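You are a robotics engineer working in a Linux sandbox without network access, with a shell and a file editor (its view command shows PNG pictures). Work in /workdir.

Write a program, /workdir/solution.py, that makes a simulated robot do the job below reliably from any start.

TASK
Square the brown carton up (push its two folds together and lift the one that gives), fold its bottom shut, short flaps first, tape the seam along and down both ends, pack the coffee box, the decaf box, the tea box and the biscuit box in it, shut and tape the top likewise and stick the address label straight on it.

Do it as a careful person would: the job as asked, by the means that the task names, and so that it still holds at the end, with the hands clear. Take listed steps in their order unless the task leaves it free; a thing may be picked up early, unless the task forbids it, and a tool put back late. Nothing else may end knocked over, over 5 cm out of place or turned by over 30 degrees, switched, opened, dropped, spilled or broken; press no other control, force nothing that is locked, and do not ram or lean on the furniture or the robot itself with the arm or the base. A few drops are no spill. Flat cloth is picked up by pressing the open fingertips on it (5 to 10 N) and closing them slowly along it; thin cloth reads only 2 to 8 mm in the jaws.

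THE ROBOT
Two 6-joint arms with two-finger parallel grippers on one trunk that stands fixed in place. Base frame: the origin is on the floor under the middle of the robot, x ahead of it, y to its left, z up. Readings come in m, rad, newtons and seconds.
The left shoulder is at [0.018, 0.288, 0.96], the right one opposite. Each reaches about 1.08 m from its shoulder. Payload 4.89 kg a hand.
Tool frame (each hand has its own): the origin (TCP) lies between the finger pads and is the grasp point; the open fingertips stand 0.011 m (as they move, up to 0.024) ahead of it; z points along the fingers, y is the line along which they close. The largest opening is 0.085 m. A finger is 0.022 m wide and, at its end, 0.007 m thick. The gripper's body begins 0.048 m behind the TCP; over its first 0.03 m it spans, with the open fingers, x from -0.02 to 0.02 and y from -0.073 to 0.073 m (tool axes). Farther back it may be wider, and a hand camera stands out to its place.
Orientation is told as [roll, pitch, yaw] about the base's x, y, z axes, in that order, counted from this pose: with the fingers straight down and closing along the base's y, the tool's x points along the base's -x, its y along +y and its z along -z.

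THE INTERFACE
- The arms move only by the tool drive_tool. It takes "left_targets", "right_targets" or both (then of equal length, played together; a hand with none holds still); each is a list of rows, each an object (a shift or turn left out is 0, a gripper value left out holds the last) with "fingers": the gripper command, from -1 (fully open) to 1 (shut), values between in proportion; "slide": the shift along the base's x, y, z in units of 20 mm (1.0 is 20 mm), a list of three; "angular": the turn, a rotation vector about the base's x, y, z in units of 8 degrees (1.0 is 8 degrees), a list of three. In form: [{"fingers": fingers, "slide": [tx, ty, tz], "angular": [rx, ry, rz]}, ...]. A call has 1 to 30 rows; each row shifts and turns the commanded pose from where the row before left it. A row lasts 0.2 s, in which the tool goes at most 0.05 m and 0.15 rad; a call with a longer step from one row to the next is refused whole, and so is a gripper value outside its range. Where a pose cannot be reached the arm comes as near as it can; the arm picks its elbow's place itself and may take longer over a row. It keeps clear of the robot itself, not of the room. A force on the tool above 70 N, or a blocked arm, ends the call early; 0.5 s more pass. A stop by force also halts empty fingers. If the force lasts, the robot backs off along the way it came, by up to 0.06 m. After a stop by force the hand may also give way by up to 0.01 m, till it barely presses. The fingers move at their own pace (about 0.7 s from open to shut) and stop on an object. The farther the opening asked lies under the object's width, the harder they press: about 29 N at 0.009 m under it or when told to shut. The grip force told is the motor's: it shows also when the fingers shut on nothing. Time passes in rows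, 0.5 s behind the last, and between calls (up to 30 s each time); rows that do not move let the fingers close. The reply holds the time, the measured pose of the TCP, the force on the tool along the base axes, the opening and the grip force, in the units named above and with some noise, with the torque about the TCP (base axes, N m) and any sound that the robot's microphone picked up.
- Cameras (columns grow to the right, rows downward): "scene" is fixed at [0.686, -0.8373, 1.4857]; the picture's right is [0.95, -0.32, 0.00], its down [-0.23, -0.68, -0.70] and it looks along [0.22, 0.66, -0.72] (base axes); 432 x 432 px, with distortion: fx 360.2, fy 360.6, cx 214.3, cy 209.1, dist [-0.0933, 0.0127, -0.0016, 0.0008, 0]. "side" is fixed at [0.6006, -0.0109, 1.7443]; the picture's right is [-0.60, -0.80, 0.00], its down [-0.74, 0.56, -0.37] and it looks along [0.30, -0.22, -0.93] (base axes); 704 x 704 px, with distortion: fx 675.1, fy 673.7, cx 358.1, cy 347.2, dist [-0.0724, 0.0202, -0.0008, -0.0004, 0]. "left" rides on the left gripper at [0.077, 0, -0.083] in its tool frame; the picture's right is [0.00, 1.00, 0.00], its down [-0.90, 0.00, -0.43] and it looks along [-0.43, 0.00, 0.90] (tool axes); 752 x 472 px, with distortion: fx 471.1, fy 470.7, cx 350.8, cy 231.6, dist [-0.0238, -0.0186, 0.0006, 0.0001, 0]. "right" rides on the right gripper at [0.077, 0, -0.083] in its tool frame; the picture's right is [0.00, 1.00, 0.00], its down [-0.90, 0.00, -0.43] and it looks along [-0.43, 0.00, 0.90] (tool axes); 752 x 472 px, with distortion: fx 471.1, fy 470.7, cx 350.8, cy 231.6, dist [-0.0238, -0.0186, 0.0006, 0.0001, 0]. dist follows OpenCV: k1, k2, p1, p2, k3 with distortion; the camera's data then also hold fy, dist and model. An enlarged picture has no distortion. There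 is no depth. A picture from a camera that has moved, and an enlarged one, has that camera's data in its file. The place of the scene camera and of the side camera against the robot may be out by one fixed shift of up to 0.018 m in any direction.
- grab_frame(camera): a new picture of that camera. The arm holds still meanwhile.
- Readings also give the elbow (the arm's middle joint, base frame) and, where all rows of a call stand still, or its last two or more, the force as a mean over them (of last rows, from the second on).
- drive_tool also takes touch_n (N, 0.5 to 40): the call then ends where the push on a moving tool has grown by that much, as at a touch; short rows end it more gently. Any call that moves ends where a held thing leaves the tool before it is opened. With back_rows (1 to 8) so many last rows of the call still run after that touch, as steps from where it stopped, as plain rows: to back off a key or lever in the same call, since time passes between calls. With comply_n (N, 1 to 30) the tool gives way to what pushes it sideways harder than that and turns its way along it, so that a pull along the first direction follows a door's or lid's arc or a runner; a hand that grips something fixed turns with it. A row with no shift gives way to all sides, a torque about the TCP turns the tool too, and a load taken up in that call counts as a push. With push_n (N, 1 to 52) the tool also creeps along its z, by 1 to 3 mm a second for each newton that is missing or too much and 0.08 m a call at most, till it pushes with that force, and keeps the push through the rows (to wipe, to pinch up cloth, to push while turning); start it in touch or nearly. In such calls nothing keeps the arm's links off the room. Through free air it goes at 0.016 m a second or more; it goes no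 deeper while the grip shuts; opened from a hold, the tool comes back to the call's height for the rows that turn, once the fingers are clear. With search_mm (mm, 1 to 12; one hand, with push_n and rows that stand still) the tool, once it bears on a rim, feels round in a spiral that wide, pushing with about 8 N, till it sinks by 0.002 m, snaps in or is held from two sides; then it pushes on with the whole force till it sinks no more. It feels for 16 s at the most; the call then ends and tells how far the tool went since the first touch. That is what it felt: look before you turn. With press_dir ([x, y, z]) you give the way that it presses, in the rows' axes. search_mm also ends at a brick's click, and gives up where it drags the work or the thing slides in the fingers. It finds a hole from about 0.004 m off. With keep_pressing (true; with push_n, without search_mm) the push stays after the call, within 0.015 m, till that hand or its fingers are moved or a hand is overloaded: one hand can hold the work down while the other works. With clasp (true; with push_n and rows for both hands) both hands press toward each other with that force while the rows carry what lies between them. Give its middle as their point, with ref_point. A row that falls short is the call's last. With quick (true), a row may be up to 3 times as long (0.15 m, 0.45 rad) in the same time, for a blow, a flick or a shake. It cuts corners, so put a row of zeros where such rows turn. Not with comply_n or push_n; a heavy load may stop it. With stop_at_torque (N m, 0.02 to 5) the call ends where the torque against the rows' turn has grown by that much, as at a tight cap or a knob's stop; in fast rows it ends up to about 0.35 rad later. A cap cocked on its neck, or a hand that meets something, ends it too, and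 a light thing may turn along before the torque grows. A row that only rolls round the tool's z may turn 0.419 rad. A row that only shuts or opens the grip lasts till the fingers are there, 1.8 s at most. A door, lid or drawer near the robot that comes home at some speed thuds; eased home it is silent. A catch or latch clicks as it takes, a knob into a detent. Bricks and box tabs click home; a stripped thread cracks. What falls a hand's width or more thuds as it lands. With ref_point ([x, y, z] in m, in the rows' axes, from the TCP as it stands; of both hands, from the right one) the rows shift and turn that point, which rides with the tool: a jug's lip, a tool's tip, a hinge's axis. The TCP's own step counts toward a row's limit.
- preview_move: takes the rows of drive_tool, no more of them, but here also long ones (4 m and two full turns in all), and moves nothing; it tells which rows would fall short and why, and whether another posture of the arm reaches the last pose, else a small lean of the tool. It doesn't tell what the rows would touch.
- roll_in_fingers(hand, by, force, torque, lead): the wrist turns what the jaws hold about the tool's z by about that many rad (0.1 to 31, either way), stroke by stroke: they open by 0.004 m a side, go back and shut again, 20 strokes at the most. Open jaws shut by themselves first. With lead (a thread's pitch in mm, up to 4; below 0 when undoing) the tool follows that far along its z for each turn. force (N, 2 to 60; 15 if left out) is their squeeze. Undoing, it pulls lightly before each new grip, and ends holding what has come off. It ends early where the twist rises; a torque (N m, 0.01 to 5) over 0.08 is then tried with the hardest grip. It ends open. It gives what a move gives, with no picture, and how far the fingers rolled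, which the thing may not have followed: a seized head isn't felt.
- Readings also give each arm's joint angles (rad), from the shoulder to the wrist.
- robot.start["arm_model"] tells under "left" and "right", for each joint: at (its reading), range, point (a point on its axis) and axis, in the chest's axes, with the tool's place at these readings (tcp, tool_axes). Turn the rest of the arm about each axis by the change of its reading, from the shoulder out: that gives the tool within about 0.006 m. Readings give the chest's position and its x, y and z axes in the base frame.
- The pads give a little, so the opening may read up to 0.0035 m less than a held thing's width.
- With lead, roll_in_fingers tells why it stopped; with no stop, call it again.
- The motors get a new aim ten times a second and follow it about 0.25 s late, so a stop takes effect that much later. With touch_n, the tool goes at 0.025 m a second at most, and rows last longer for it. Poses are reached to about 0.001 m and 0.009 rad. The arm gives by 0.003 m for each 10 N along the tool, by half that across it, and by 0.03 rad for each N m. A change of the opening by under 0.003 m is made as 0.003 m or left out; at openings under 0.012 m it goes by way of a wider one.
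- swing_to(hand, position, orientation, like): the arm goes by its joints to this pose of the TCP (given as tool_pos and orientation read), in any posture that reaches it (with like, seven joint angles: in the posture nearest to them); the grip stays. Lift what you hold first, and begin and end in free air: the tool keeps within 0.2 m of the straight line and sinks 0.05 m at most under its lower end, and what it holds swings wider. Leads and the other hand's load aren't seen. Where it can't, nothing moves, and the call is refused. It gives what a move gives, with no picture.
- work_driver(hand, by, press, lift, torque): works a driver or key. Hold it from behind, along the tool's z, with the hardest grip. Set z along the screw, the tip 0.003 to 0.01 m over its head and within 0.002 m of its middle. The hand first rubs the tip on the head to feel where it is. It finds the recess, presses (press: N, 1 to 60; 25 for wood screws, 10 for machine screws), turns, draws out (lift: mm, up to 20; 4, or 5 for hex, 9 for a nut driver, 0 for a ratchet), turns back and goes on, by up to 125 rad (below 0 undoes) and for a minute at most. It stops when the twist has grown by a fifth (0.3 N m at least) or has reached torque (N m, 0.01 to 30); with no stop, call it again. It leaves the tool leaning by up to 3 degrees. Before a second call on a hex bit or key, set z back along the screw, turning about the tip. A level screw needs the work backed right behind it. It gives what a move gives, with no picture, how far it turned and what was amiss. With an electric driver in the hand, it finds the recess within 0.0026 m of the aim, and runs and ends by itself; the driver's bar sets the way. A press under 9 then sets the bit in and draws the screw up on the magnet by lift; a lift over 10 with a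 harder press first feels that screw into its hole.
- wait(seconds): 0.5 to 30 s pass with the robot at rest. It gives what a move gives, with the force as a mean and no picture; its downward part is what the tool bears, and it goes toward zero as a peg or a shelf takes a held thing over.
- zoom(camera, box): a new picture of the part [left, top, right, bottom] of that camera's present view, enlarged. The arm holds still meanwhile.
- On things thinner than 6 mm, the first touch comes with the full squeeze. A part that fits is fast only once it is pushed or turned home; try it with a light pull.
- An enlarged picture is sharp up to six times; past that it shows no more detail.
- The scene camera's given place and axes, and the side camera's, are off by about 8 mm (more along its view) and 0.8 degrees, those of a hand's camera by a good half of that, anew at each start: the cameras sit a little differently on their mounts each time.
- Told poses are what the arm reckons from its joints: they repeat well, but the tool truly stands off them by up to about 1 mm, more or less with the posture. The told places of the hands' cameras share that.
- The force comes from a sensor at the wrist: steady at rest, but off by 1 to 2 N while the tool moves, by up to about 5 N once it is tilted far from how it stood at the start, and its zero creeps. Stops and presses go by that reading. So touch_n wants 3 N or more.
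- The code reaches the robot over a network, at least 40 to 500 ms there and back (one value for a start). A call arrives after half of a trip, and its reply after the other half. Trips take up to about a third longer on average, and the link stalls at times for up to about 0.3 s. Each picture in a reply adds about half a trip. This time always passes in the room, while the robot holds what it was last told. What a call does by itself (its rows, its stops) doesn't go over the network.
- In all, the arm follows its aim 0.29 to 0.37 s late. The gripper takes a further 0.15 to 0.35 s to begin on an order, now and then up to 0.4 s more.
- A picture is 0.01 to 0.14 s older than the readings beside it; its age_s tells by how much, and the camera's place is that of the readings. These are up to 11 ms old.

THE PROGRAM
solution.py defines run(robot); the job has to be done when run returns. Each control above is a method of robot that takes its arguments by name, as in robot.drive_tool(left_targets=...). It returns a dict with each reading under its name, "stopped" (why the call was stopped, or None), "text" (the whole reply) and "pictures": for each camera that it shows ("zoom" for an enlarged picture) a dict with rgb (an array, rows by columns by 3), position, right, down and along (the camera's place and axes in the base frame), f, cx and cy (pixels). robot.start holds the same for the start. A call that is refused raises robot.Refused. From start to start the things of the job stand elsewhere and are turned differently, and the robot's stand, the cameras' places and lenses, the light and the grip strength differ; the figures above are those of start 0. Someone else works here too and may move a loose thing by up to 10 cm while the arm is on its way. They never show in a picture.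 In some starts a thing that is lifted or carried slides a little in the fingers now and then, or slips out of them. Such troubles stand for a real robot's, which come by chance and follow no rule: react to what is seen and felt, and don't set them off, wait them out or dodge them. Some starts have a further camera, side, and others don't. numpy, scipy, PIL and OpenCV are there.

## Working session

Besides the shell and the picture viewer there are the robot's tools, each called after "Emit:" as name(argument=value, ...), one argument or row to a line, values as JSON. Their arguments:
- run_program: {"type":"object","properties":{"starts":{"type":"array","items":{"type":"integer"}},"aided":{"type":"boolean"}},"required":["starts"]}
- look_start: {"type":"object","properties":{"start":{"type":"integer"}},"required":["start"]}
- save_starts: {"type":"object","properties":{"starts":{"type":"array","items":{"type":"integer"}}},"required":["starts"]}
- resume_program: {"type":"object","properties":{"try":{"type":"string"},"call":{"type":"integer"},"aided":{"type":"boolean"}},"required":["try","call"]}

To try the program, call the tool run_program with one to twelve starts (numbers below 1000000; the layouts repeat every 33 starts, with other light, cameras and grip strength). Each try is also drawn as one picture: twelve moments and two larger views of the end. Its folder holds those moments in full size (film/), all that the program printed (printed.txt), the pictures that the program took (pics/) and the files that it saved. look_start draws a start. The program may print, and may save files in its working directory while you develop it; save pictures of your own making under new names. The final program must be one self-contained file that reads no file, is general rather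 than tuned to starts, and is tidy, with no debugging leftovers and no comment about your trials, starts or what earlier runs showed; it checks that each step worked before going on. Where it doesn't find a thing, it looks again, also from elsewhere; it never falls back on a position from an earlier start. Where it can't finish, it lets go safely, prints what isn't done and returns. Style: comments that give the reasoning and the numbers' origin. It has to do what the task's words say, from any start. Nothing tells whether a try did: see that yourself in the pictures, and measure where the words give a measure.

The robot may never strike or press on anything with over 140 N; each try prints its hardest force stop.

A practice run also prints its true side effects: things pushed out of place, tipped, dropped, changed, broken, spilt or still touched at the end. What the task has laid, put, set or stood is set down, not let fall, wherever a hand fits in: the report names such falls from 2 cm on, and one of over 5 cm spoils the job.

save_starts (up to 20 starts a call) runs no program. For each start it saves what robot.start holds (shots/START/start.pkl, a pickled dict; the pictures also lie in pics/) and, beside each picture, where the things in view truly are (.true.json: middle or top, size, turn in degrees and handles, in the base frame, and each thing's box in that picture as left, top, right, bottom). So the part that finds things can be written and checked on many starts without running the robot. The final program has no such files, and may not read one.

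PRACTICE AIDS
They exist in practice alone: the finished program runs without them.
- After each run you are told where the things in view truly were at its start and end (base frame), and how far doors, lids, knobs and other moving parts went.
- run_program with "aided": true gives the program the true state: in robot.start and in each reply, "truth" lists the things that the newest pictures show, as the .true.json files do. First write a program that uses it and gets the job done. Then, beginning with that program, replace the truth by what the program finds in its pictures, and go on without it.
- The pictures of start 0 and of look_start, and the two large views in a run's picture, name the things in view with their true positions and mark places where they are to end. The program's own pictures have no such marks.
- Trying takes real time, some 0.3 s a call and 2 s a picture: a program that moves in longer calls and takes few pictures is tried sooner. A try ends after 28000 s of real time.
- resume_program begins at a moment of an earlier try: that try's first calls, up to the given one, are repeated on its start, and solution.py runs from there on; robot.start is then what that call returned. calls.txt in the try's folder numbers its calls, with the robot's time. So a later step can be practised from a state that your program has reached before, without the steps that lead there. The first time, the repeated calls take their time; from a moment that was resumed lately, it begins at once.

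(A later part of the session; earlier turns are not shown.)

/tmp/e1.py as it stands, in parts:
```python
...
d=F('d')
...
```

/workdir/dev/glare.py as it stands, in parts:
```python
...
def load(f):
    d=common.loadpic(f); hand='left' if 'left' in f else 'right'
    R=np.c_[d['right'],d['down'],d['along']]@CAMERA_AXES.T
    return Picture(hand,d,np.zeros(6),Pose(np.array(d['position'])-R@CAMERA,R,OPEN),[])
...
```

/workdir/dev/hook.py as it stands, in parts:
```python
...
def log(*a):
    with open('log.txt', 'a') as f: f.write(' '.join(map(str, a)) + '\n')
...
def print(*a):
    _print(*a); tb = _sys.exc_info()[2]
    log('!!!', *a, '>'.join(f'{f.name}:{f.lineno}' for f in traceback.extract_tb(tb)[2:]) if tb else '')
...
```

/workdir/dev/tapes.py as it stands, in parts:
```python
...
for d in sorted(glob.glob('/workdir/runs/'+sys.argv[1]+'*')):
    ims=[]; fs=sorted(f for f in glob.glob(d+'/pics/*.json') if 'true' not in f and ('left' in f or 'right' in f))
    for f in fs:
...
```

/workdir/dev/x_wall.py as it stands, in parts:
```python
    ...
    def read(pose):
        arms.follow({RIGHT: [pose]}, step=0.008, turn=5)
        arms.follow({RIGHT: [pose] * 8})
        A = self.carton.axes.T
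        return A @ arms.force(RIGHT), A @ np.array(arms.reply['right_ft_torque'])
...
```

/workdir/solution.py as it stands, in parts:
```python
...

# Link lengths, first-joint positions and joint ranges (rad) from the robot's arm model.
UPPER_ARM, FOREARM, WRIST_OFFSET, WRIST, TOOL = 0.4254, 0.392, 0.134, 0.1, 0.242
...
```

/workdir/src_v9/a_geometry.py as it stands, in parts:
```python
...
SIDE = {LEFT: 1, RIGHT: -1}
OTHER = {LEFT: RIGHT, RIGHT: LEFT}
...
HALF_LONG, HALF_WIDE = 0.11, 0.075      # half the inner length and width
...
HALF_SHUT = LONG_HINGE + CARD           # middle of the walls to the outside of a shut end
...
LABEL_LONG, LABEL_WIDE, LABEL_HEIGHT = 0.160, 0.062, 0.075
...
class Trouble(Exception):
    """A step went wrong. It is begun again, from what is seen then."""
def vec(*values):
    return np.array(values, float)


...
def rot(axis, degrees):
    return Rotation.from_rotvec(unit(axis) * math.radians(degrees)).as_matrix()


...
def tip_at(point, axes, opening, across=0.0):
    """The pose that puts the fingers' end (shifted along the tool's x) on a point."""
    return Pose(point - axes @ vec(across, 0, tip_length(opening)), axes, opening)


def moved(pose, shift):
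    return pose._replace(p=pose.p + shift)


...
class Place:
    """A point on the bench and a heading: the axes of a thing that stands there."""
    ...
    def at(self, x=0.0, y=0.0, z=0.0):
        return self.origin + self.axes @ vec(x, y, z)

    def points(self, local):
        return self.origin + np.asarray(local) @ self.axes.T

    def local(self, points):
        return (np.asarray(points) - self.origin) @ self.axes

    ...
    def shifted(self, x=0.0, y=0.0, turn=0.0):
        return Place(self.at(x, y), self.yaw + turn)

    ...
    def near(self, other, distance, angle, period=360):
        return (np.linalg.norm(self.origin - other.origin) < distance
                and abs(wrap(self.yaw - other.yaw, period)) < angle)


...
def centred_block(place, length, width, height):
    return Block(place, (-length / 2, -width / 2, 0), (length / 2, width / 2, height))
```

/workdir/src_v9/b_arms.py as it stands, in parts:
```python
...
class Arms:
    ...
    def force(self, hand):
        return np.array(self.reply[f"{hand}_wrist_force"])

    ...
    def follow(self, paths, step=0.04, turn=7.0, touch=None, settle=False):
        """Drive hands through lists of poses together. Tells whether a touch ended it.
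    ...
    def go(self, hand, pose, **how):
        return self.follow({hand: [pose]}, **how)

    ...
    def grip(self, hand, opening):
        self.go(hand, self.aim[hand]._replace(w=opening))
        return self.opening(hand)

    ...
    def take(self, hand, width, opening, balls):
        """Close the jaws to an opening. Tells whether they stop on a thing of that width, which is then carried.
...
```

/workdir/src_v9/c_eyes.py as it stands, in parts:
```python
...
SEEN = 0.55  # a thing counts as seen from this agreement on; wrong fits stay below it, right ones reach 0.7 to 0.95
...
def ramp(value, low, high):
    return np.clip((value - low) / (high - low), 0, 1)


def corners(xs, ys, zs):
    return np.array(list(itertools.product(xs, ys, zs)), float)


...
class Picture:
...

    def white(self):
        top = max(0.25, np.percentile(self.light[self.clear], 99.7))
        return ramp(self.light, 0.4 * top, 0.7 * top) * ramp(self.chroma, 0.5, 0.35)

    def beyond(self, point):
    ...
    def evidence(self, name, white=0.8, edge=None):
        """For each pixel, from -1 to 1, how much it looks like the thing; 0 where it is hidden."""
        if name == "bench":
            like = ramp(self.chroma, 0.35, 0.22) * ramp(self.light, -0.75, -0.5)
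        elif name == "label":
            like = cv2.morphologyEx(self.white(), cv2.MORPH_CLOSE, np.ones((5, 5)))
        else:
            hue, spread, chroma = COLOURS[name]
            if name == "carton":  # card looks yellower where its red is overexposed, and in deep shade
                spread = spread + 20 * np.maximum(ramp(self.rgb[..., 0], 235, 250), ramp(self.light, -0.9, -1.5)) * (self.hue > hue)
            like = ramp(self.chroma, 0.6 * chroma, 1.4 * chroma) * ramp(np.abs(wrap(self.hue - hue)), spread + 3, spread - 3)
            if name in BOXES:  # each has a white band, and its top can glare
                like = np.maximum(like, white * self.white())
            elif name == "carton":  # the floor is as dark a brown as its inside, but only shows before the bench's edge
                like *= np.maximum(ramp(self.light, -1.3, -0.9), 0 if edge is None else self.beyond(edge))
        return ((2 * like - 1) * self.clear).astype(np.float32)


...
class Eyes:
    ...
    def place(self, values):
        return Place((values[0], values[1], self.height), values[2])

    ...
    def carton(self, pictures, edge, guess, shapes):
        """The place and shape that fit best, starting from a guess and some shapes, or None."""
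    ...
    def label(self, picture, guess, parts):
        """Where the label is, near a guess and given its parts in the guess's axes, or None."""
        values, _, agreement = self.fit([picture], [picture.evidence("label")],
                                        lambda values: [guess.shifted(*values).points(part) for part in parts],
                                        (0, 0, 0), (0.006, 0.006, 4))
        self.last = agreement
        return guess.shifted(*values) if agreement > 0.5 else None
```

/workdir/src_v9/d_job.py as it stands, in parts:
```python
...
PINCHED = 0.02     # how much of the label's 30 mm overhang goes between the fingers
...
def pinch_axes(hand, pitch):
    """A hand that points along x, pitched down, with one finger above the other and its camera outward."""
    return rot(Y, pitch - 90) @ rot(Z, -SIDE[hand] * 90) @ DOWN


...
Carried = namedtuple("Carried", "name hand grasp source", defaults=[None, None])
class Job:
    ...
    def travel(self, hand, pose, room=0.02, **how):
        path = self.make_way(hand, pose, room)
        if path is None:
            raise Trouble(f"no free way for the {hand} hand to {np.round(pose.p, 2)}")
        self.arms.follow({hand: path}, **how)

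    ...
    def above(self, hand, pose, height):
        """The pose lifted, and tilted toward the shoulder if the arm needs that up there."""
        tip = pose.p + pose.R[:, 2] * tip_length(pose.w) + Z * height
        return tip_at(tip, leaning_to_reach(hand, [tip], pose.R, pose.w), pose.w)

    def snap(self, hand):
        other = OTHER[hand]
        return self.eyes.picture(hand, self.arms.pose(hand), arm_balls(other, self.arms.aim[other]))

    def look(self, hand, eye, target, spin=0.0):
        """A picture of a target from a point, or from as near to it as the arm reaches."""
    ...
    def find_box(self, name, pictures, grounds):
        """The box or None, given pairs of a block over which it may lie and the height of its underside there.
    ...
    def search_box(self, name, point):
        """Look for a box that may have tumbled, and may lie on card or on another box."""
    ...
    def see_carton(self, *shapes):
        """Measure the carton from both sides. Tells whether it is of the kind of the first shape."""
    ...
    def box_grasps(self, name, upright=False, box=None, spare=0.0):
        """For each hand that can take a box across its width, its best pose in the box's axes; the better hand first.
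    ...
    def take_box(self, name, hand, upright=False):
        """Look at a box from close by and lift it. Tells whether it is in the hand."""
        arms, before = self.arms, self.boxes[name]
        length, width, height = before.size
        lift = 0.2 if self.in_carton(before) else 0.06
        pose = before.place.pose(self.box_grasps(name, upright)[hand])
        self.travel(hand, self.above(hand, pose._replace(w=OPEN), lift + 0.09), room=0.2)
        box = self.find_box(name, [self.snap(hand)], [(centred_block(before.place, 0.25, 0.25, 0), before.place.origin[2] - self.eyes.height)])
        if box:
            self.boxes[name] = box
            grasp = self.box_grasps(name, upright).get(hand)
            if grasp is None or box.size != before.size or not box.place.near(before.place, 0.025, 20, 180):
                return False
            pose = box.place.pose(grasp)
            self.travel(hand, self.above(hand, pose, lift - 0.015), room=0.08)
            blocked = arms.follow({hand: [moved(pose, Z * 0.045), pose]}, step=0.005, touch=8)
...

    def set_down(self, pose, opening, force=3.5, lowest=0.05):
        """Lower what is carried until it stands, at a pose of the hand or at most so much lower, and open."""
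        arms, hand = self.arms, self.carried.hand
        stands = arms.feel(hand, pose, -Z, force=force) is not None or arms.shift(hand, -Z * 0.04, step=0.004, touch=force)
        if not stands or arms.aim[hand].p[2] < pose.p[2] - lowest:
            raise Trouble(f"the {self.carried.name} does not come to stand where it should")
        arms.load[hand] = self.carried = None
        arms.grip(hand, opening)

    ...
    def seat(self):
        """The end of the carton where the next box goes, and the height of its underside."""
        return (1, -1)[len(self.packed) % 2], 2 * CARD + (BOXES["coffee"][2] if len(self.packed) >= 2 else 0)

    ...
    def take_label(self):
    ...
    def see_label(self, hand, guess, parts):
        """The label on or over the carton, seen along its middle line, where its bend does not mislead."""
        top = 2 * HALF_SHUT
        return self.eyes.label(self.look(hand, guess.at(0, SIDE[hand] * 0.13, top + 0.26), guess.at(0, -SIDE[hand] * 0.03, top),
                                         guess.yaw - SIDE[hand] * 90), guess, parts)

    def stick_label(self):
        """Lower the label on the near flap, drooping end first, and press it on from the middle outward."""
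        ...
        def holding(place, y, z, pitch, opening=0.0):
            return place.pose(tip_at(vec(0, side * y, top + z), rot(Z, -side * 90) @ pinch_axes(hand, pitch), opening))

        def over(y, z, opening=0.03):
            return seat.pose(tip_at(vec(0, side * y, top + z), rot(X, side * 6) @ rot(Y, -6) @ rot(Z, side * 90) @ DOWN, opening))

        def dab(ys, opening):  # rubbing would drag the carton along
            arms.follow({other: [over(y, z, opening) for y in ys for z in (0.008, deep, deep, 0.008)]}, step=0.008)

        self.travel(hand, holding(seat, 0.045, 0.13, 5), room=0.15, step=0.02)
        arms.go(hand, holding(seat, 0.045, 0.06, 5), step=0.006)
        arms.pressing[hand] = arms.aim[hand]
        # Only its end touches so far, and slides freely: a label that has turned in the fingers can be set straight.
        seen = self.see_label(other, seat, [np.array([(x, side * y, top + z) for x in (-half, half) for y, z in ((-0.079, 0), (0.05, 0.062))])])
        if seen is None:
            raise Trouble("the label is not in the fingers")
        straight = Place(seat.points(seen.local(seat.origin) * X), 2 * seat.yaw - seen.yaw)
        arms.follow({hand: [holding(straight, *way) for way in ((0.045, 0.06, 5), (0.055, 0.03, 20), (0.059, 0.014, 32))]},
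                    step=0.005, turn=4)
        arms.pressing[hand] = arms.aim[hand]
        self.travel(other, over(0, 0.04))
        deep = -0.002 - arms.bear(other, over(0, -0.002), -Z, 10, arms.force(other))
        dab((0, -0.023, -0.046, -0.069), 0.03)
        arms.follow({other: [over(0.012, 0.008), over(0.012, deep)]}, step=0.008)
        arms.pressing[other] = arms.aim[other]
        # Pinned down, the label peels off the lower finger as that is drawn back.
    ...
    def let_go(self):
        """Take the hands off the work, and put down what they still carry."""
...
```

```bash
cd /workdir && python3 - <<'EOF'
def sub(f,a,b):
    s=open(f).read(); assert s.count(a)==1,(a,s.count(a)); open(f,'w').write(s.replace(a,b))
E='src/c_eyes.py'; J='src/d_job.py'
sub(E,'''    def white(self):
        top = max(0.25, np.percentile(self.light[self.clear], 99.7))
        return ramp(self.light, 0.4 * top, 0.7 * top) * ramp(self.chroma, 0.5, 0.35)
''','''    def white(self, dimmest=0.4):
        """What is pale, from some share of the way between the bench's grey and the picture's brightest on."""
        top = max(0.25, np.percentile(self.light[self.clear], 99.7))
        return ramp(self.light, dimmest * top, (dimmest + 0.3) * top) * ramp(self.chroma, 0.5, 0.35)
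''')
sub(E,'''            like = cv2.morphologyEx(self.white(), cv2.MORPH_CLOSE, np.ones((5, 5)))
''','''            like = cv2.morphologyEx(self.white(), cv2.MORPH_CLOSE, np.ones((5, 5)))
        elif name == "label close by":  # the hands shade it, and its letters are 15 pixels high
            like = cv2.morphologyEx(self.white(0.2), cv2.MORPH_CLOSE, np.ones((15, 15)))
''')
sub(E,'''[picture], [picture.evidence("label")],
''','''[picture], [picture.evidence("label close by")],
''')
sub(E,'''guess.shifted(*values) if agreement > 0.5 else None''','''guess.shifted(*values) if agreement > SEEN else None''')
sub(J,'''        """The label on or over the carton, seen along its middle line, where its bend does not mislead."""
        top = 2 * HALF_SHUT
        return self.eyes.label(self.look(hand, guess.at(0, SIDE[hand] * 0.13, top + 0.26), guess.at(0, -SIDE[hand] * 0.03, top),
                                         guess.yaw - SIDE[hand] * 90), guess, parts)
''','''        """The label on or over the carton, seen along its middle line, where its bend does not mislead; or None."""
        top, side = 2 * HALF_SHUT, SIDE[hand]
        for out, up in ((0.13, 0.26), (0.19, 0.3)):
            picture = self.look(hand, guess.at(0, side * out, top + up), guess.at(0, -side * 0.03, top), guess.yaw - side * 90)
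            seen = self.eyes.label(picture, guess, parts)
            if seen:
                return seen
        return None
''')
sub(J,'''        straight = Place(seat.points(seen.local(seat.origin) * X), 2 * seat.yaw - seen.yaw)
''','''        # Hanging aslant, it looks more skewed from above than it will lie: as measured, 0.6 of that is to be taken out.
        straight = Place(seat.points(0.6 * seen.local(seat.origin) * X), seat.yaw - 0.6 * (seen.yaw - seat.yaw))
''')
old=open(J).read(); i=old.index("        box = self.find_box(name, [self.snap(hand)], [(centred_block(before.place"); j=old.index("    def set_down(")
new='''        ground = centred_block(before.place, 0.25, 0.25, 0), before.place.origin[2] - self.eyes.height
        # If it is not seen from here, it has been moved or a lamp glares on it: views from elsewhere tell which.
        self.boxes[name] = box = self.find_box(name, [self.snap(hand)], [ground]) or self.search_box(name, before.place.origin)
        grasp = self.box_grasps(name, upright).get(hand)
        if grasp is None or box.size != before.size or not box.place.near(before.place, 0.025, 20, 180):
            return False
        pose = box.place.pose(grasp)
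        self.travel(hand, self.above(hand, pose, lift - 0.015), room=0.15)
        blocked = arms.follow({hand: [moved(pose, Z * 0.045), pose]}, step=0.005, touch=8)
        core = corners((-1, 0, 1), (-1, 1), (0, 1)) * (length / 2 - 0.012, width / 2 - 0.012, height - 0.024) + Z * 0.012
        # 4 mm under its width holds the box with little more than the least force of the jaws.
        taken = not blocked and arms.take(hand, width, width - 0.004, np.c_[(core - grasp.p) @ grasp.R, np.full(len(core), 0.014)])
        self.bumps[name] = self.bumps[name] + 1 if blocked else 0
        if taken:
            self.carried = Carried(name, hand, grasp._replace(w=width - 0.004), self.boxes.pop(name))
            pose = pose._replace(w=width - 0.004)
        else:
            arms.grip(hand, pose.w)
        arms.follow({hand: [moved(arms.aim[hand], Z * 0.03), self.above(hand, pose, lift)]}, step=0.015)
        if not taken:
            self.boxes[name] = self.search_box(name, before.place.origin)
        return taken

'''
open(J,'w').write(old[:i]+new+old[j:])
EOF
grep -n "class Place" -A42 src/a_geometry.py | grep -n "def \|class"; sed -n '/def near/,/^$/p' src/a_geometry.py
python3 - <<'EOF'
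import glob,re,collections
A=collections.defaultdict(list)
for f in sorted(glob.glob('/workdir/runs/0[4-6]*/log.txt')):
    if int(f.split('/')[-2][:3])<55: continue
    r=f.split('/')[-2]
    for l in open(f):
        m=re.match(r'\s+carton \(.*?\) -> (?:None|\(.*?\) (\w+) \[.*?\] (?:err \S+|\?)) (-?[\d.]+)',l)
        if m: A['carton '+str(m.group(1))].append((float(m.group(2)),r))
        m=re.match(r'\s+gun_grasp (\w+) .*, (-?[\d.]+)\)',l)
        if m: A['gun_grasp'].append((float(m.group(2)),r))
        m=re.match(r'\s+gun \(.*\(np.float32\(([\d.]+)\)',l)
        if m: A['gun'].append((float(m.group(1)),r))
        m=re.match(r'\s+taped (\w+) \[(.*)\]',l)
        if m: A['taped '+m.group(1)].append((min(map(float,m.group(2).split())),r))
for k,v in A.items():
    v.sort(); print(k,len(v),'median',round(v[len(v)//2][0],2),[(round(a,2),b) for a,b in v[:4]])
EOF
```

```text
1:115:class Place:
4:118-    def __init__(self, origin, yaw):
8:122-    def at(self, x=0.0, y=0.0, z=0.0):
11:125-    def points(self, local):
14:128-    def local(self, points):
17:131-    def pose(self, local):
20:134-    def shifted(self, x=0.0, y=0.0, turn=0.0):
23:137-    def toward(self, other, share, turn_share=None):
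27:141-    def near(self, other, distance, angle, period=360):
32:146-class Block:
35:149-    def __init__(self, place, low, high):
38:152-    def gap(self, balls):
    def near(self, other, distance, angle, period=360):
        return (np.linalg.norm(self.origin - other.origin) < distance
                and abs(wrap(self.yaw - other.yaw, period)) < angle)

carton flat 102 median 0.97 [(0.92, '057_start121'), (0.94, '055_start53'), (0.94, '057_start105'), (0.94, '057_start107')]
carton tube 51 median 0.93 [(0.88, '057_start107'), (0.89, '055_start53'), (0.89, '059_start228'), (0.9, '057_start125')]
carton inverted 263 median 0.89 [(0.77, '055_start98'), (0.78, '057_start131'), (0.79, '059_start227'), (0.79, '059_start227')]
gun_grasp 99 median 0.76 [(0.64, '055_start58'), (0.66, '055_start58'), (0.68, '059_start217'), (0.69, '057_start120')]
taped True 92 median 0.18 [(0.13, '055_start58'), (0.15, '057_start117'), (0.15, '057_start117'), (0.16, '055_start53')]
carton lying 84 median 0.91 [(0.85, '057_start107'), (0.85, '057_start107'), (0.86, '055_start53'), (0.86, '055_start53')]
carton upright 269 median 0.92 [(0.82, '055_start53'), (0.82, '055_start63'), (0.82, '055_start64'), (0.82, '055_start64')]
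gun 88 median 0.83 [(0.68, '056_start57'), (0.76, '056_start57'), (0.79, '064_start230'), (0.79, '056_start57')]
taped False 6 median 0.0 [(-0.01, '066_start214'), (-0.0, '063_start404'), (0.0, '063_start404'), (0.0, '064_start404')]
```

```bash
cd /workdir; (time NOISE=0.003 OMP_NUM_THREADS=1 timeout 570 python3 dev/fake.py) 2>&1 | cut -c1-160 | tail -8; python3 dev/build.py dev --from 067_start404 7
```

```text
29 e=0.68 y0=-0.07 mc,mt,mb,md,g-49/10,s lv=0.47 n=341 27s hand-fixed@grip_gun:1665=0 loads@lay_tape:1874=-5 | ok
30 e=0.53 y0=-0.20 mc,g-15/10,mb lv=0.49 n=312 17s loads@fold_long_fl:1597=1 hand-fixed@grip_gun:1665=-2 | ok
31 e=0.55 y0=-0.12 mc,g-15/10,mt lv=0.47 n=304 17s hand-fixed@grip_gun:1665=-2 | ok
32 e=0.63 y0=-0.13 md,mb,g-45/10,mc lv=0.47 n=314 22s hand-fixed@grip_gun:1665=-2 | ok

real	5m21.917s
user	9m45.123s
sys	0m0.797s
resume /workdir/runs/067_start404 call 336
```

Emit:
resume_program(
  try="067_start404",
  call=336,
  aided=true,
)

```text
start 404: the program ran to its end; ended at 1052 s after 35 calls; force stops 0; side effects: none; picture: runs/070_start404/film.png
truly, at the start (base frame, m): brown carton middle [0.756, -0.195, 0.742], turned -94.0 degrees; coffee box middle [0.895, 0.176, 0.761], turned -3.0 degrees; brown carton inside top [0.712, -0.192, 0.818], turned -94.0 degrees; decaf box middle [0.759, 0.237, 0.761], turned -168.0 degrees; tea box middle [0.777, -0.013, 0.76], turned 119.0 degrees; biscuit box middle [0.665, 0.154, 0.759], turned -88.0 degrees; address label middle [0.921, -0.01, 0.815], turned -105.0 degrees; brown carton back bottom flap middle [0.658, -0.339, 0.751], turned to 0.0 degrees (shut 90.0, open 0.0); brown carton back wall middle [0.747, -0.344, 0.751], turned to 178.0 degrees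 (shut 90.0, open 0.0); brown carton front bottom flap middle [0.668, -0.189, 0.742], turned to 0.0 degrees (shut 90.0, open 0.0); brown carton left bottom flap middle [0.674, -0.154, 0.748], turned to 0.0 degrees (shut 90.0, open 0.0); brown carton back top flap middle [0.835, -0.35, 0.751], turned to 0.0 degrees (shut 90.0, open 0.0); brown carton left wall middle [0.759, -0.16, 0.748], turned to 2.0 degrees (shut 90.0, open 0.0); brown carton front top flap middle [0.845, -0.2, 0.742], turned to 0.0 degrees (shut 90.0, open 0.0); brown carton left top flap middle [0.843, -0.165, 0.748], turned to 0.0 degrees (shut 90.0, open 0.0); red tape gun middle [0.779, -0.645, 0.769], turned 24.0 degrees
truly, at the end (base frame, m): brown carton middle [0.749, -0.149, 0.793], turned -71.0 degrees; coffee box middle [0.658, -0.128, 0.768], turned 109.0 degrees; brown carton inside top [0.676, -0.175, 0.748], turned -71.0 degrees; decaf box middle [0.691, -0.223, 0.768], turned 110.0 degrees; tea box middle [0.66, -0.131, 0.809], turned -71.0 degrees; biscuit box middle [0.69, -0.221, 0.808], turned 110.0 degrees; address label middle [0.642, -0.189, 0.845], turned -160.0 degrees; brown carton back top flap middle [0.641, -0.189, 0.843], turned to 90.1 degrees (shut 90.0, open 0.0); brown carton right top flap middle [0.7, -0.245, 0.839], turned to 89.8 degrees (shut 90.0, open 0.0); brown carton back wall middle [0.604, -0.202, 0.792], turned to 91.0 degrees (shut 90.0, open 0.0); brown carton right wall middle [0.713, -0.281, 0.792], turned to 89.0 degrees (shut 90.0, open 0.0)
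truly, parts that move: brown carton back bottom flap turns from 90 (shut) to 0 (open) degrees: 0 at the start, -0.4 to 90.3 on the way, 89.9 at the end; brown carton back wall turns from 90 (shut) to 0 (open) degrees: 178 at the start, 82.8 to 178 on the way, 91 at the end; brown carton front bottom flap turns from 90 (shut) to 0 (open) degrees: 0 at the start, 0 to 90.3 on the way, 89.9 at the end; brown carton left bottom flap turns from 90 (shut) to 0 (open) degrees: 0 at the start, 0 to 126.6 on the way, 89.7 at the end; brown carton back top flap turns from 90 (shut) to 0 (open) degrees: 0 at the start, 0 to 90.3 on the way, 90.1 at the end; brown carton left wall turns from 90 (shut) to 0 (open) degrees: 2 at the start, 2 to 97.2 on the way, 89 at the end; brown carton front top flap turns from 90 (shut) to 0 (open) degrees: 0 at the start, -0.1 to 90.3 on the way, 90.1 at the end; brown carton left top flap turns from 90 (shut) to 0 (open) degrees: 0 at the start, 0 to 90 on the way, 89.8 at the end
All steps are done.
```

```bash
cd /workdir; grep "^   label" runs/070_start404/log.txt; diff -q src src_v9; (NOISE=0.003 OMP_NUM_THREADS=1 timeout 570 python3 dev/fake.py) > fake.txt 2>&1; grep -c "| ok" fake.txt; grep -v "| ok" fake.txt | cut -c1-200 | head
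```

```text
   label ('[-1 1 0]', -0.2) 0.88 true ('[-1 -8 138]', -0.1)
   label ('[-1 3 0]', 0.0) 0.95 true ('[1 1 105]', -0.1)
Files src/c_eyes.py and src_v9/c_eyes.py differ
Files src/d_job.py and src_v9/d_job.py differ
33
```

```bash
cd /workdir && cat > dev/x_skew.py <<'EOF'

def experiment(job, spy):
    found = job.find_label
    def skewed():
        found()
        arm = PINCHED - LABEL_LONG / 2
        job.label = job.label.shifted(arm, 0, SKEW).shifted(-arm)
    job.find_label = skewed
    job.stick_label(); job.let_go()
SKEW = 5
EOF
python3 dev/build.py dev --from 067_start404 7 --exp dev/x_skew.py
```

```text
resume /workdir/runs/067_start404 call 336
```

Emit:
resume_program(
  try="067_start404",
  call=336,
  aided=true,
)

```text
start 404: the program ran to its end; ended at 1051 s after 35 calls; force stops 0; side effects: none; picture: runs/071_start404/film.png
truly, at the start (base frame, m): brown carton middle [0.756, -0.195, 0.742], turned -94.0 degrees; coffee box middle [0.895, 0.176, 0.761], turned -3.0 degrees; brown carton inside top [0.712, -0.192, 0.818], turned -94.0 degrees; decaf box middle [0.759, 0.237, 0.761], turned -168.0 degrees; tea box middle [0.777, -0.013, 0.76], turned 119.0 degrees; biscuit box middle [0.665, 0.154, 0.759], turned -88.0 degrees; address label middle [0.921, -0.01, 0.815], turned -105.0 degrees; brown carton back bottom flap middle [0.658, -0.339, 0.751], turned to 0.0 degrees (shut 90.0, open 0.0); brown carton back wall middle [0.747, -0.344, 0.751], turned to 178.0 degrees (shut 90.0, open 0.0); brown carton front bottom flap middle [0.668, -0.189, 0.742], turned to 0.0 degrees (shut 90.0, open 0.0); brown carton left bottom flap middle [0.674, -0.154, 0.748], turned to 0.0 degrees (shut 90.0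, open 0.0); brown carton back top flap middle [0.835, -0.35, 0.751], turned to 0.0 degrees (shut 90.0, open 0.0); brown carton left wall middle [0.759, -0.16, 0.748], turned to 2.0 degrees (shut 90.0, open 0.0); brown carton front top flap middle [0.845, -0.2, 0.742], turned to 0.0 degrees (shut 90.0, open 0.0); brown carton left top flap middle [0.843, -0.165, 0.748], turned to 0.0 degrees (shut 90.0, open 0.0); red tape gun middle [0.779, -0.645, 0.769], turned 24.0 degrees
truly, at the end (base frame, m): brown carton middle [0.749, -0.15, 0.793], turned -71.0 degrees; address label middle [0.642, -0.189, 0.845], turned -159.0 degrees; brown carton back top flap middle [0.641, -0.191, 0.843], turned to 90.1 degrees (shut 90.0, open 0.0); brown carton right top flap middle [0.701, -0.246, 0.839], turned to 89.8 degrees (shut 90.0, open 0.0); brown carton back wall middle [0.605, -0.203, 0.792], turned to 91.0 degrees (shut 90.0, open 0.0); brown carton right wall middle [0.714, -0.282, 0.792], turned to 89.0 degrees (shut 90.0, open 0.0)
truly, parts that move: brown carton back bottom flap turns from 90 (shut) to 0 (open) degrees: 0 at the start, 0 to 0 on the way, 0 at the end; brown carton back wall turns from 90 (shut) to 0 (open) degrees: 178 at the start, 90.9 to 178 on the way, 91 at the end; brown carton front bottom flap turns from 90 (shut) to 0 (open) degrees: 0 at the start, 0 to 0 on the way, 0 at the end; brown carton left bottom flap turns from 90 (shut) to 0 (open) degrees: 0 at the start, 0 to 0 on the way, 0 at the end; brown carton back top flap turns from 90 (shut) to 0 (open) degrees: 0 at the start, 0 to 90.2 on the way, 90.1 at the end; brown carton left wall turns from 90 (shut) to 0 (open) degrees: 2 at the start, 2 to 89.1 on the way, 89 at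 the end; brown carton front top flap turns from 90 (shut) to 0 (open) degrees: 0 at the start, 0 to 90.2 on the way, 90.1 at the end; brown carton left top flap turns from 90 (shut) to 0 (open) degrees: 0 at the start, 0 to 89.9 on the way, 89.8 at the end
```

```bash
cd /workdir && grep "^   label" runs/071*/log.txt
```

```text
   label ('[-4 4 0]', -4.8) 0.89 true ('[-3 -6 138]', -4.6)
   label ('[-0 4 0]', 1.1) 0.95 true ('[1 2 105]', 1.4)
```

```bash
cd /workdir && python3 - <<'EOF'
f='src/d_job.py'; s=open(f).read()
a=s.index("        # Hanging aslant"); b=s.index("        arms.follow({hand: [holding(straight, *way)")
s=s[:a]+'''        # Laid down against the flap, it partly aligns by itself: as measured, 0.4 of the skew would remain.
        straight = Place(seat.points(0.4 * seen.local(seat.origin) * X), seat.yaw - 0.4 * (seen.yaw - seat.yaw))
'''+s[b:]
open(f,'w').write(s)
EOF
sed -i 's/^SKEW = .*/SKEW = -10/' dev/x_skew.py; python3 dev/build.py dev --from 067_start404 7 --exp dev/x_skew.py
```

```text
resume /workdir/runs/067_start404 call 336
```

Emit:
resume_program(
  try="067_start404",
  call=336,
  aided=true,
)

```text
start 404: the program ran to its end; ended at 1052 s after 35 calls; force stops 0; side effects: none; picture: runs/072_start404/film.png
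truly, at the start (base frame, m): brown carton middle [0.756, -0.195, 0.742], turned -94.0 degrees; coffee box middle [0.895, 0.176, 0.761], turned -3.0 degrees; brown carton inside top [0.712, -0.192, 0.818], turned -94.0 degrees; decaf box middle [0.759, 0.237, 0.761], turned -168.0 degrees; tea box middle [0.777, -0.013, 0.76], turned 119.0 degrees; biscuit box middle [0.665, 0.154, 0.759], turned -88.0 degrees; address label middle [0.921, -0.01, 0.815], turned -105.0 degrees; brown carton back bottom flap middle [0.658, -0.339, 0.751], turned to 0.0 degrees (shut 90.0, open 0.0); brown carton back wall middle [0.747, -0.344, 0.751], turned to 178.0 degrees (shut 90.0, open 0.0); brown carton front bottom flap middle [0.668, -0.189, 0.742], turned to 0.0 degrees (shut 90.0, open 0.0); brown carton left bottom flap middle [0.674, -0.154, 0.748], turned to 0.0 degrees (shut 90.0, open 0.0); brown carton back top flap middle [0.835, -0.35, 0.751], turned to 0.0 degrees (shut 90.0, open 0.0); brown carton left wall middle [0.759, -0.16, 0.748], turned to 2.0 degrees (shut 90.0, open 0.0); brown carton front top flap middle [0.845, -0.2, 0.742], turned to 0.0 degrees (shut 90.0, open 0.0); brown carton left top flap middle [0.843, -0.165, 0.748], turned to 0.0 degrees (shut 90.0, open 0.0); red tape gun middle [0.779, -0.645, 0.769], turned 24.0 degrees
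truly, at the end (base frame, m): brown carton middle [0.75, -0.151, 0.793], turned -71.0 degrees; address label middle [0.648, -0.187, 0.845], turned -155.0 degrees; brown carton back top flap middle [0.642, -0.192, 0.843], turned to 90.1 degrees (shut 90.0, open 0.0); brown carton right top flap middle [0.702, -0.248, 0.839], turned to 89.8 degrees (shut 90.0, open 0.0); brown carton back wall middle [0.606, -0.205, 0.792], turned to 91.0 degrees (shut 90.0, open 0.0); brown carton right wall middle [0.715, -0.284, 0.792], turned to 89.0 degrees (shut 90.0, open 0.0)
truly, parts that move: brown carton back bottom flap turns from 90 (shut) to 0 (open) degrees: 0 at the start, 0 to 0 on the way, 0 at the end; brown carton back wall turns from 90 (shut) to 0 (open) degrees: 178 at the start, 90.9 to 178 on the way, 91 at the end; brown carton front bottom flap turns from 90 (shut) to 0 (open) degrees: 0 at the start, 0 to 0 on the way, 0 at the end; brown carton left bottom flap turns from 90 (shut) to 0 (open) degrees: 0 at the start, 0 to 0 on the way, 0 at the end; brown carton back top flap turns from 90 (shut) to 0 (open) degrees: 0 at the start, 0 to 90.2 on the way, 90.1 at the end; brown carton left wall turns from 90 (shut) to 0 (open) degrees: 2 at the start, 2 to 89.1 on the way, 89 at the end; brown carton front top flap turns from 90 (shut) to 0 (open) degrees: 0 at the start, 0 to 90.2 on the way, 90.1 at the end; brown carton left top flap turns from 90 (shut) to 0 (open) degrees: 0 at the start, 0 to 89.9 on the way, 89.8 at the end
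The label does not seem to lie straight on the carton.
```

```bash
cd /workdir && grep "^   label" runs/072*/log.txt
```

```text
   label ('[8 2 0]', 10.2) 0.9 true ('[11 -6 138]', 10.4)
   label ('[6 4 0]', 5.0) 0.96 true ('[7 2 105]', 5.4)
```

```bash
cd /workdir && cat > dev/x_skew2.py <<'EOF'

def experiment(job, spy):
    found = job.find_label
    def skewed():
        found()
        arm = PINCHED - LABEL_LONG / 2
        job.label = job.label.shifted(arm, 0, SKEW).shifted(-arm)
    job.find_label = skewed
    self = job
    arms, top, half = self.arms, 2 * HALF_SHUT, LABEL_WIDE / 2
    self.see_carton()
    hand = self.take_label()
    other, side = OTHER[hand], SIDE[hand]
    seat = self.carton.shifted(-HALF_WIDE / 2)
    def holding(place, y, z, pitch, opening=0.0):
        return place.pose(tip_at(vec(0, side * y, top + z), rot(Z, -side * 90) @ pinch_axes(hand, pitch), opening))
    def see(tag, way):
        arms.pressing[hand] = arms.aim[hand]
        log('XX', tag, way, arms.force(hand))
        return self.see_label(other, seat, [np.array([(x, side * y, top + z) for x in (-half, half) for y, z in ((-0.079, 0), (way[0] + 0.005, way[1] + 0.002))])])
    ways = ((0.045, 0.06, 5), (0.05, 0.045, 12), (0.055, 0.03, 20), (0.059, 0.014, 32))
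    self.travel(hand, holding(seat, 0.045, 0.13, 5), room=0.15, step=0.02)
    place = seat
    for w in ways:
        arms.go(hand, holding(place, *w), step=0.005); seen = see('down', w)
    for k in range(2):
        place = Place(place.origin + seat.points(seen.local(seat.origin) * X) - seat.origin, place.yaw - (seen.yaw - seat.yaw))
        log('XX place', place, seat)
        arms.go(hand, holding(place, *ways[-1]), step=0.003); seen = see('corrected low', ways[-1])
    arms.follow({hand: [holding(place, *w) for w in ways[::-1]]}, step=0.005, turn=4); see('up again', ways[0])
    arms.follow({hand: [holding(place, *w) for w in ways]}, step=0.005, turn=4); see('down again', ways[-1])
SKEW = 6
EOF
python3 dev/build.py dev --from 067_start404 7 --exp dev/x_skew2.py
```

```text
resume /workdir/runs/067_start404 call 336
```

Emit:
resume_program(
  try="067_start404",
  call=336,
  aided=true,
)

```text
start 404: the program ran to its end; ended at 1005 s after 35 calls; force stops 0; side effects: parcel label is still touched; picture: runs/073_start404/film.png
truly, at the start (base frame, m): brown carton middle [0.756, -0.195, 0.742], turned -94.0 degrees; coffee box middle [0.895, 0.176, 0.761], turned -3.0 degrees; brown carton inside top [0.712, -0.192, 0.818], turned -94.0 degrees; decaf box middle [0.759, 0.237, 0.761], turned -168.0 degrees; tea box middle [0.777, -0.013, 0.76], turned 119.0 degrees; biscuit box middle [0.665, 0.154, 0.759], turned -88.0 degrees; address label middle [0.921, -0.01, 0.815], turned -105.0 degrees; brown carton back bottom flap middle [0.658, -0.339, 0.751], turned to 0.0 degrees (shut 90.0, open 0.0); brown carton back wall middle [0.747, -0.344, 0.751], turned to 178.0 degrees (shut 90.0, open 0.0); brown carton front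 bottom flap middle [0.668, -0.189, 0.742], turned to 0.0 degrees (shut 90.0, open 0.0); brown carton left bottom flap middle [0.674, -0.154, 0.748], turned to 0.0 degrees (shut 90.0, open 0.0); brown carton back top flap middle [0.835, -0.35, 0.751], turned to 0.0 degrees (shut 90.0, open 0.0); brown carton left wall middle [0.759, -0.16, 0.748], turned to 2.0 degrees (shut 90.0, open 0.0); brown carton front top flap middle [0.845, -0.2, 0.742], turned to 0.0 degrees (shut 90.0, open 0.0); brown carton left top flap middle [0.843, -0.165, 0.748], turned to 0.0 degrees (shut 90.0, open 0.0); red tape gun middle [0.779, -0.645, 0.769], turned 24.0 degrees
truly, at the end (base frame, m): brown carton middle [0.749, -0.148, 0.793], turned -71.0 degrees; address label middle [0.646, -0.194, 0.86], turned -159.0 degrees; brown carton left top flap middle [0.653, -0.104, 0.839], turned to 89.8 degrees (shut 90.0, open 0.0); brown carton back top flap middle [0.641, -0.188, 0.843], turned to 90.1 degrees (shut 90.0, open 0.0); brown carton left wall middle [0.64, -0.068, 0.792], turned to 89.0 degrees (shut 90.0, open 0.0); brown carton front top flap middle [0.713, -0.16, 0.843], turned to 90.1 degrees (shut 90.0, open 0.0); brown carton back wall middle [0.605, -0.2, 0.792], turned to 91.0 degrees (shut 90.0, open 0.0); brown carton right top flap middle [0.701, -0.244, 0.839], turned to 89.8 degrees (shut 90.0, open 0.0); brown carton right wall middle [0.714, -0.28, 0.792], turned to 89.0 degrees (shut 90.0, open 0.0); label feeder middle [0.91, -0.011, 0.777], turned -110.0 degrees
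truly, parts that move: brown carton back bottom flap turns from 90 (shut) to 0 (open) degrees: 0 at the start, 0 to 0 on the way, 0 at the end; brown carton back wall turns from 90 (shut) to 0 (open) degrees: 178 at the start, 90.9 to 178 on the way, 91 at the end; brown carton front bottom flap turns from 90 (shut) to 0 (open) degrees: 0 at the start, 0 to 0 on the way, 0 at the end; brown carton left bottom flap turns from 90 (shut) to 0 (open) degrees: 0 at the start, 0 to 0 on the way, 0 at the end; brown carton back top flap turns from 90 (shut) to 0 (open) degrees: 0 at the start, 0 to 90.2 on the way, 90.1 at the end; brown carton left wall turns from 90 (shut) to 0 (open) degrees: 2 at the start, 2 to 89.1 on the way, 89 at the end; brown carton front top flap turns from 90 (shut) to 0 (open) degrees: 0 at the start, 0 to 90.2 on the way, 90.1 at the end; brown carton left top flap turns from 90 (shut) to 0 (open) degrees: 0 at the start, 0 to 89.9 on the way, 89.8 at the end
```

```bash
cd /workdir && grep "^   label\|XX\|Error" runs/073*/log.txt | paste - - | cut -c1-200
```

```text
XX down (0.045, 0.06, 5) [-1.6  0.1  0.3]	   label ('[-8 1 0]', -10.0) 0.89 true ('[-7 -8 138]', -9.1)
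XX down (0.05, 0.045, 12) [-1.2 -0.5 -0.6]	   label ('[-9 -2 0]', -10.0) 0.89 true ('[-8 -8 132]', -9.1)
XX down (0.055, 0.03, 20) [-0.8 -0.8 -0.5]	   label ('[-9 -1 0]', -9.4) 0.89 true ('[-8 -5 126]', -8.1)
XX down (0.059, 0.014, 32) [-0.9 -0.5  0.1]	   label ('[-8 1 0]', -8.5) 0.89 true ('[-6 -3 120]', -8.1)
XX place (0.650 -0.188 28.6) (0.642 -0.191 20.1)	XX corrected low (0.059, 0.014, 32) [ 0.  -0.3  0.5]
   label ('[0 1 0]', 0.2) 0.88 true ('[2 -3 120]', 0.9)	XX place (0.649 -0.188 28.4) (0.642 -0.191 20.1)
XX corrected low (0.059, 0.014, 32) [ 0.3 -0.5  0.4]	   label ('[0 1 0]', 0.2) 0.88 true ('[2 -3 120]', 0.9)
XX up again (0.045, 0.06, 5) [ 0.3 -0.3 -0.8]	   label ('[1 5 0]', -1.1) 0.88 true ('[2 -7 138]', -1.1)
XX down again (0.059, 0.014, 32) [ 0.3 -1.5  0.8]	   label ('[1 -0 0]', 0.0) 0.88 true ('[3 -5 120]', 0.9)
```

```bash
cd /workdir && grep -n "def go" -A4 src/b_arms.py; grep -n "def follow" -A3 src/b_arms.py; python3 - <<'EOF'
f='src/d_job.py'; s=open(f).read()
a=s.index("        arms.go(hand, holding(seat, 0.045, 0.06, 5), step=0.006)\n"); b=s.index("        arms.pressing[hand] = arms.aim[hand]\n        self.travel(other, over(0, 0.04))")
s=s[:a]+'''        # Until it is pressed it slides freely, so a label that has turned in the fingers can be set straight.
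        # It also turns by up to 3 degrees as it unbends: hence a look at each stage.
        straight = seat
        for y, z, pitch in ((0.045, 0.06, 5), (0.055, 0.03, 20), (0.059, 0.014, 32)):
            arms.go(hand, holding(straight, y, z, pitch), step=0.005, turn=4)
            arms.pressing[hand] = arms.aim[hand]
            ends = (-side * 0.079, top), (side * (y + 0.005), top + z + 0.002)
            seen = self.see_label(other, seat, [np.array([(x, *end) for x in (-half, half) for end in ends])])
            if seen is None:
                raise Trouble("the label is not in the fingers")
            straight = straight.shifted(-seat.local(seen.origin)[0], turn=seat.yaw - seen.yaw)
        arms.go(hand, holding(straight, 0.059, 0.014, 32), step=0.003, turn=4)
'''+s[b:]
open(f,'w').write(s)
EOF
sed -n '/def shifted/,/^$/p' src/a_geometry.py; sed -n '/def follow/,/def go/p' src/b_arms.py; python3 dev/build.py dev --from 067_start404 7 --exp dev/x_skew.py
```

```text
160:    def go(self, hand, pose, **how):
161-        return self.follow({hand: [pose]}, **how)
162-
163-    def shift(self, hand, by, **how):
164-        return self.go(hand, moved(self.aim[hand], by), **how)
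129:    def follow(self, paths, step=0.04, turn=7.0, touch=None, settle=False):
130-        """Drive hands through lists of poses together. Tells whether a touch ended it.
131-
132-        step and turn are the most that one row (0.2 s) may go, so they set the speed.
    def shifted(self, x=0.0, y=0.0, turn=0.0):
        return Place(self.at(x, y), self.yaw + turn)

    def follow(self, paths, step=0.04, turn=7.0, touch=None, settle=False):
        """Drive hands through lists of poses together. Tells whether a touch ended it.

        step and turn are the most that one row (0.2 s) may go, so they set the speed.
        With settle, rows of rest are added, over which the robot averages the force.
        """
        for hand in paths:
            self.pressing.pop(hand, None)
        count = max(map(len, paths.values()))
        paths = {hand: list(path) + [path[-1]] * (count - len(path)) for hand, path in paths.items()}
        rows = self._split(paths, step, turn)
        rows += rows[-1:] * (3 if settle else 0)
        interruptions = 0
        while rows:
            batch, rows = rows[:30], rows[30:]
            stop = self._send(batch, touch)
            if stop is None:
                continue
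            if "force on the tool changed" in stop:
                self._press_again()
                return True
            # Two parted fingers that leave a surface are reported as having lost something, and a
            # row that passes near the other arm can fall short; both only need carrying on.
            interruptions += 1
            if not ("held thing" in stop or "out of reach" in stop) or interruptions > 5:
                raise Trouble(stop)
            self._press_again()
            rest = batch[int(re.search(r"row (\d+)", stop).group(1)) - 1:] + rows or batch[-1:]
            rows = self._split({hand: [row[hand] for row in rest] for hand in paths}, step, turn)
        return False

    def go(self, hand, pose, **how):
resume /workdir/runs/067_start404 call 336
```

Emit:
resume_program(
  try="067_start404",
  call=336,
  aided=true,
)

```text
start 404: the program ran to its end; ended at 1058 s after 41 calls; force stops 0; side effects: none; picture: runs/074_start404/film.png
truly, at the start (base frame, m): brown carton middle [0.756, -0.195, 0.742], turned -94.0 degrees; coffee box middle [0.895, 0.176, 0.761], turned -3.0 degrees; brown carton inside top [0.712, -0.192, 0.818], turned -94.0 degrees; decaf box middle [0.759, 0.237, 0.761], turned -168.0 degrees; tea box middle [0.777, -0.013, 0.76], turned 119.0 degrees; biscuit box middle [0.665, 0.154, 0.759], turned -88.0 degrees; address label middle [0.921, -0.01, 0.815], turned -105.0 degrees; brown carton back bottom flap middle [0.658, -0.339, 0.751], turned to 0.0 degrees (shut 90.0, open 0.0); brown carton back wall middle [0.747, -0.344, 0.751], turned to 178.0 degrees (shut 90.0, open 0.0); brown carton front bottom flap middle [0.668, -0.189, 0.742], turned to 0.0 degrees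 (shut 90.0, open 0.0); brown carton left bottom flap middle [0.674, -0.154, 0.748], turned to 0.0 degrees (shut 90.0, open 0.0); brown carton back top flap middle [0.835, -0.35, 0.751], turned to 0.0 degrees (shut 90.0, open 0.0); brown carton left wall middle [0.759, -0.16, 0.748], turned to 2.0 degrees (shut 90.0, open 0.0); brown carton front top flap middle [0.845, -0.2, 0.742], turned to 0.0 degrees (shut 90.0, open 0.0); brown carton left top flap middle [0.843, -0.165, 0.748], turned to 0.0 degrees (shut 90.0, open 0.0); red tape gun middle [0.779, -0.645, 0.769], turned 24.0 degrees
truly, at the end (base frame, m): brown carton middle [0.75, -0.151, 0.793], turned -70.0 degrees; address label middle [0.644, -0.189, 0.845], turned -160.0 degrees; brown carton back top flap middle [0.642, -0.192, 0.843], turned to 90.1 degrees (shut 90.0, open 0.0); brown carton right top flap middle [0.702, -0.248, 0.839], turned to 89.8 degrees (shut 90.0, open 0.0); brown carton back wall middle [0.606, -0.205, 0.792], turned to 91.0 degrees (shut 90.0, open 0.0)
truly, parts that move: brown carton back bottom flap turns from 90 (shut) to 0 (open) degrees: 0 at the start, 0 to 0 on the way, 0 at the end; brown carton back wall turns from 90 (shut) to 0 (open) degrees: 178 at the start, 90.9 to 178 on the way, 91 at the end; brown carton front bottom flap turns from 90 (shut) to 0 (open) degrees: 0 at the start, 0 to 0 on the way, 0 at the end; brown carton left bottom flap turns from 90 (shut) to 0 (open) degrees: 0 at the start, 0 to 0 on the way, 0 at the end; brown carton back top flap turns from 90 (shut) to 0 (open) degrees: 0 at the start, 0 to 90.2 on the way, 90.1 at the end; brown carton left wall turns from 90 (shut) to 0 (open) degrees: 2 at the start, 2 to 89.1 on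 the way, 89 at the end; brown carton front top flap turns from 90 (shut) to 0 (open) degrees: 0 at the start, 0 to 90.2 on the way, 90.1 at the end; brown carton left top flap turns from 90 (shut) to 0 (open) degrees: 0 at the start, 0 to 89.9 on the way, 89.8 at the end
```

```bash
cd /workdir && grep "^   label\|XX\|Error" runs/074*/log.txt | cut -c1-200
```

```text
   label ('[10 2 0]', 12.5) 0.9 true ('[13 -7 138]', 11.9)
   label ('[2 -2 0]', -0.2) 0.88 true ('[2 -6 125]', -1.1)
   label ('[-0 1 0]', -1.2) 0.89 true ('[-0 -3 120]', -2.1)
   label ('[1 2 0]', 0.1) 0.96 true ('[2 0 105]', -0.1)
```

```bash
cd /workdir; cp -r src src_v10; python3 dev/build.py final && cp solution.py final_v10.py; (NOISE=0.003 OMP_NUM_THREADS=1 timeout 560 python3 dev/fake.py) > fake.txt 2>&1; grep -c "| ok" fake.txt; grep -v "| ok" fake.txt | cut -c1-200 | head -5
cat > dev/packed.py <<'EOF'
"""packed.py RUNPREFIX : the last look into the open carton (after the fourth box), per run"""
import sys,glob,json,cv2,numpy as np
ims=[]
for d in sorted(glob.glob('/workdir/runs/'+sys.argv[1]+'*')):
    fs=sorted(f for f in glob.glob(d+'/pics/*.json') if 'true' not in f and ('left' in f or 'right' in f))
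    J=[json.load(open(f)) for f in fs]
    ends=[i for i,j in enumerate(J) if abs(j['along'][1])>0.6 and -0.7<j['along'][2]<-0.35 and abs(j['position'][2]-1.009)<0.01]
    snaps=[i for i,j in enumerate(J[:ends[0]]) if abs(j['along'][2]+0.902)<0.004 and abs(j['down'][2]-0.431)<0.006]
    im=cv2.resize(cv2.imread(fs[snaps[-1]][:-5]+'.png'),(376,236),interpolation=cv2.INTER_AREA); cv2.putText(im,d.split('start')[1],(3,18),0,0.7,(255,255,0),2); ims.append(im)
ims+=[ims[0]*0]*(-len(ims)%4)
cv2.imwrite('/workdir/m2.png',np.vstack([np.hstack(ims[i:i+4]) for i in range(0,len(ims),4)]))
EOF
python3 dev/packed.py 069
```

```text
33
```

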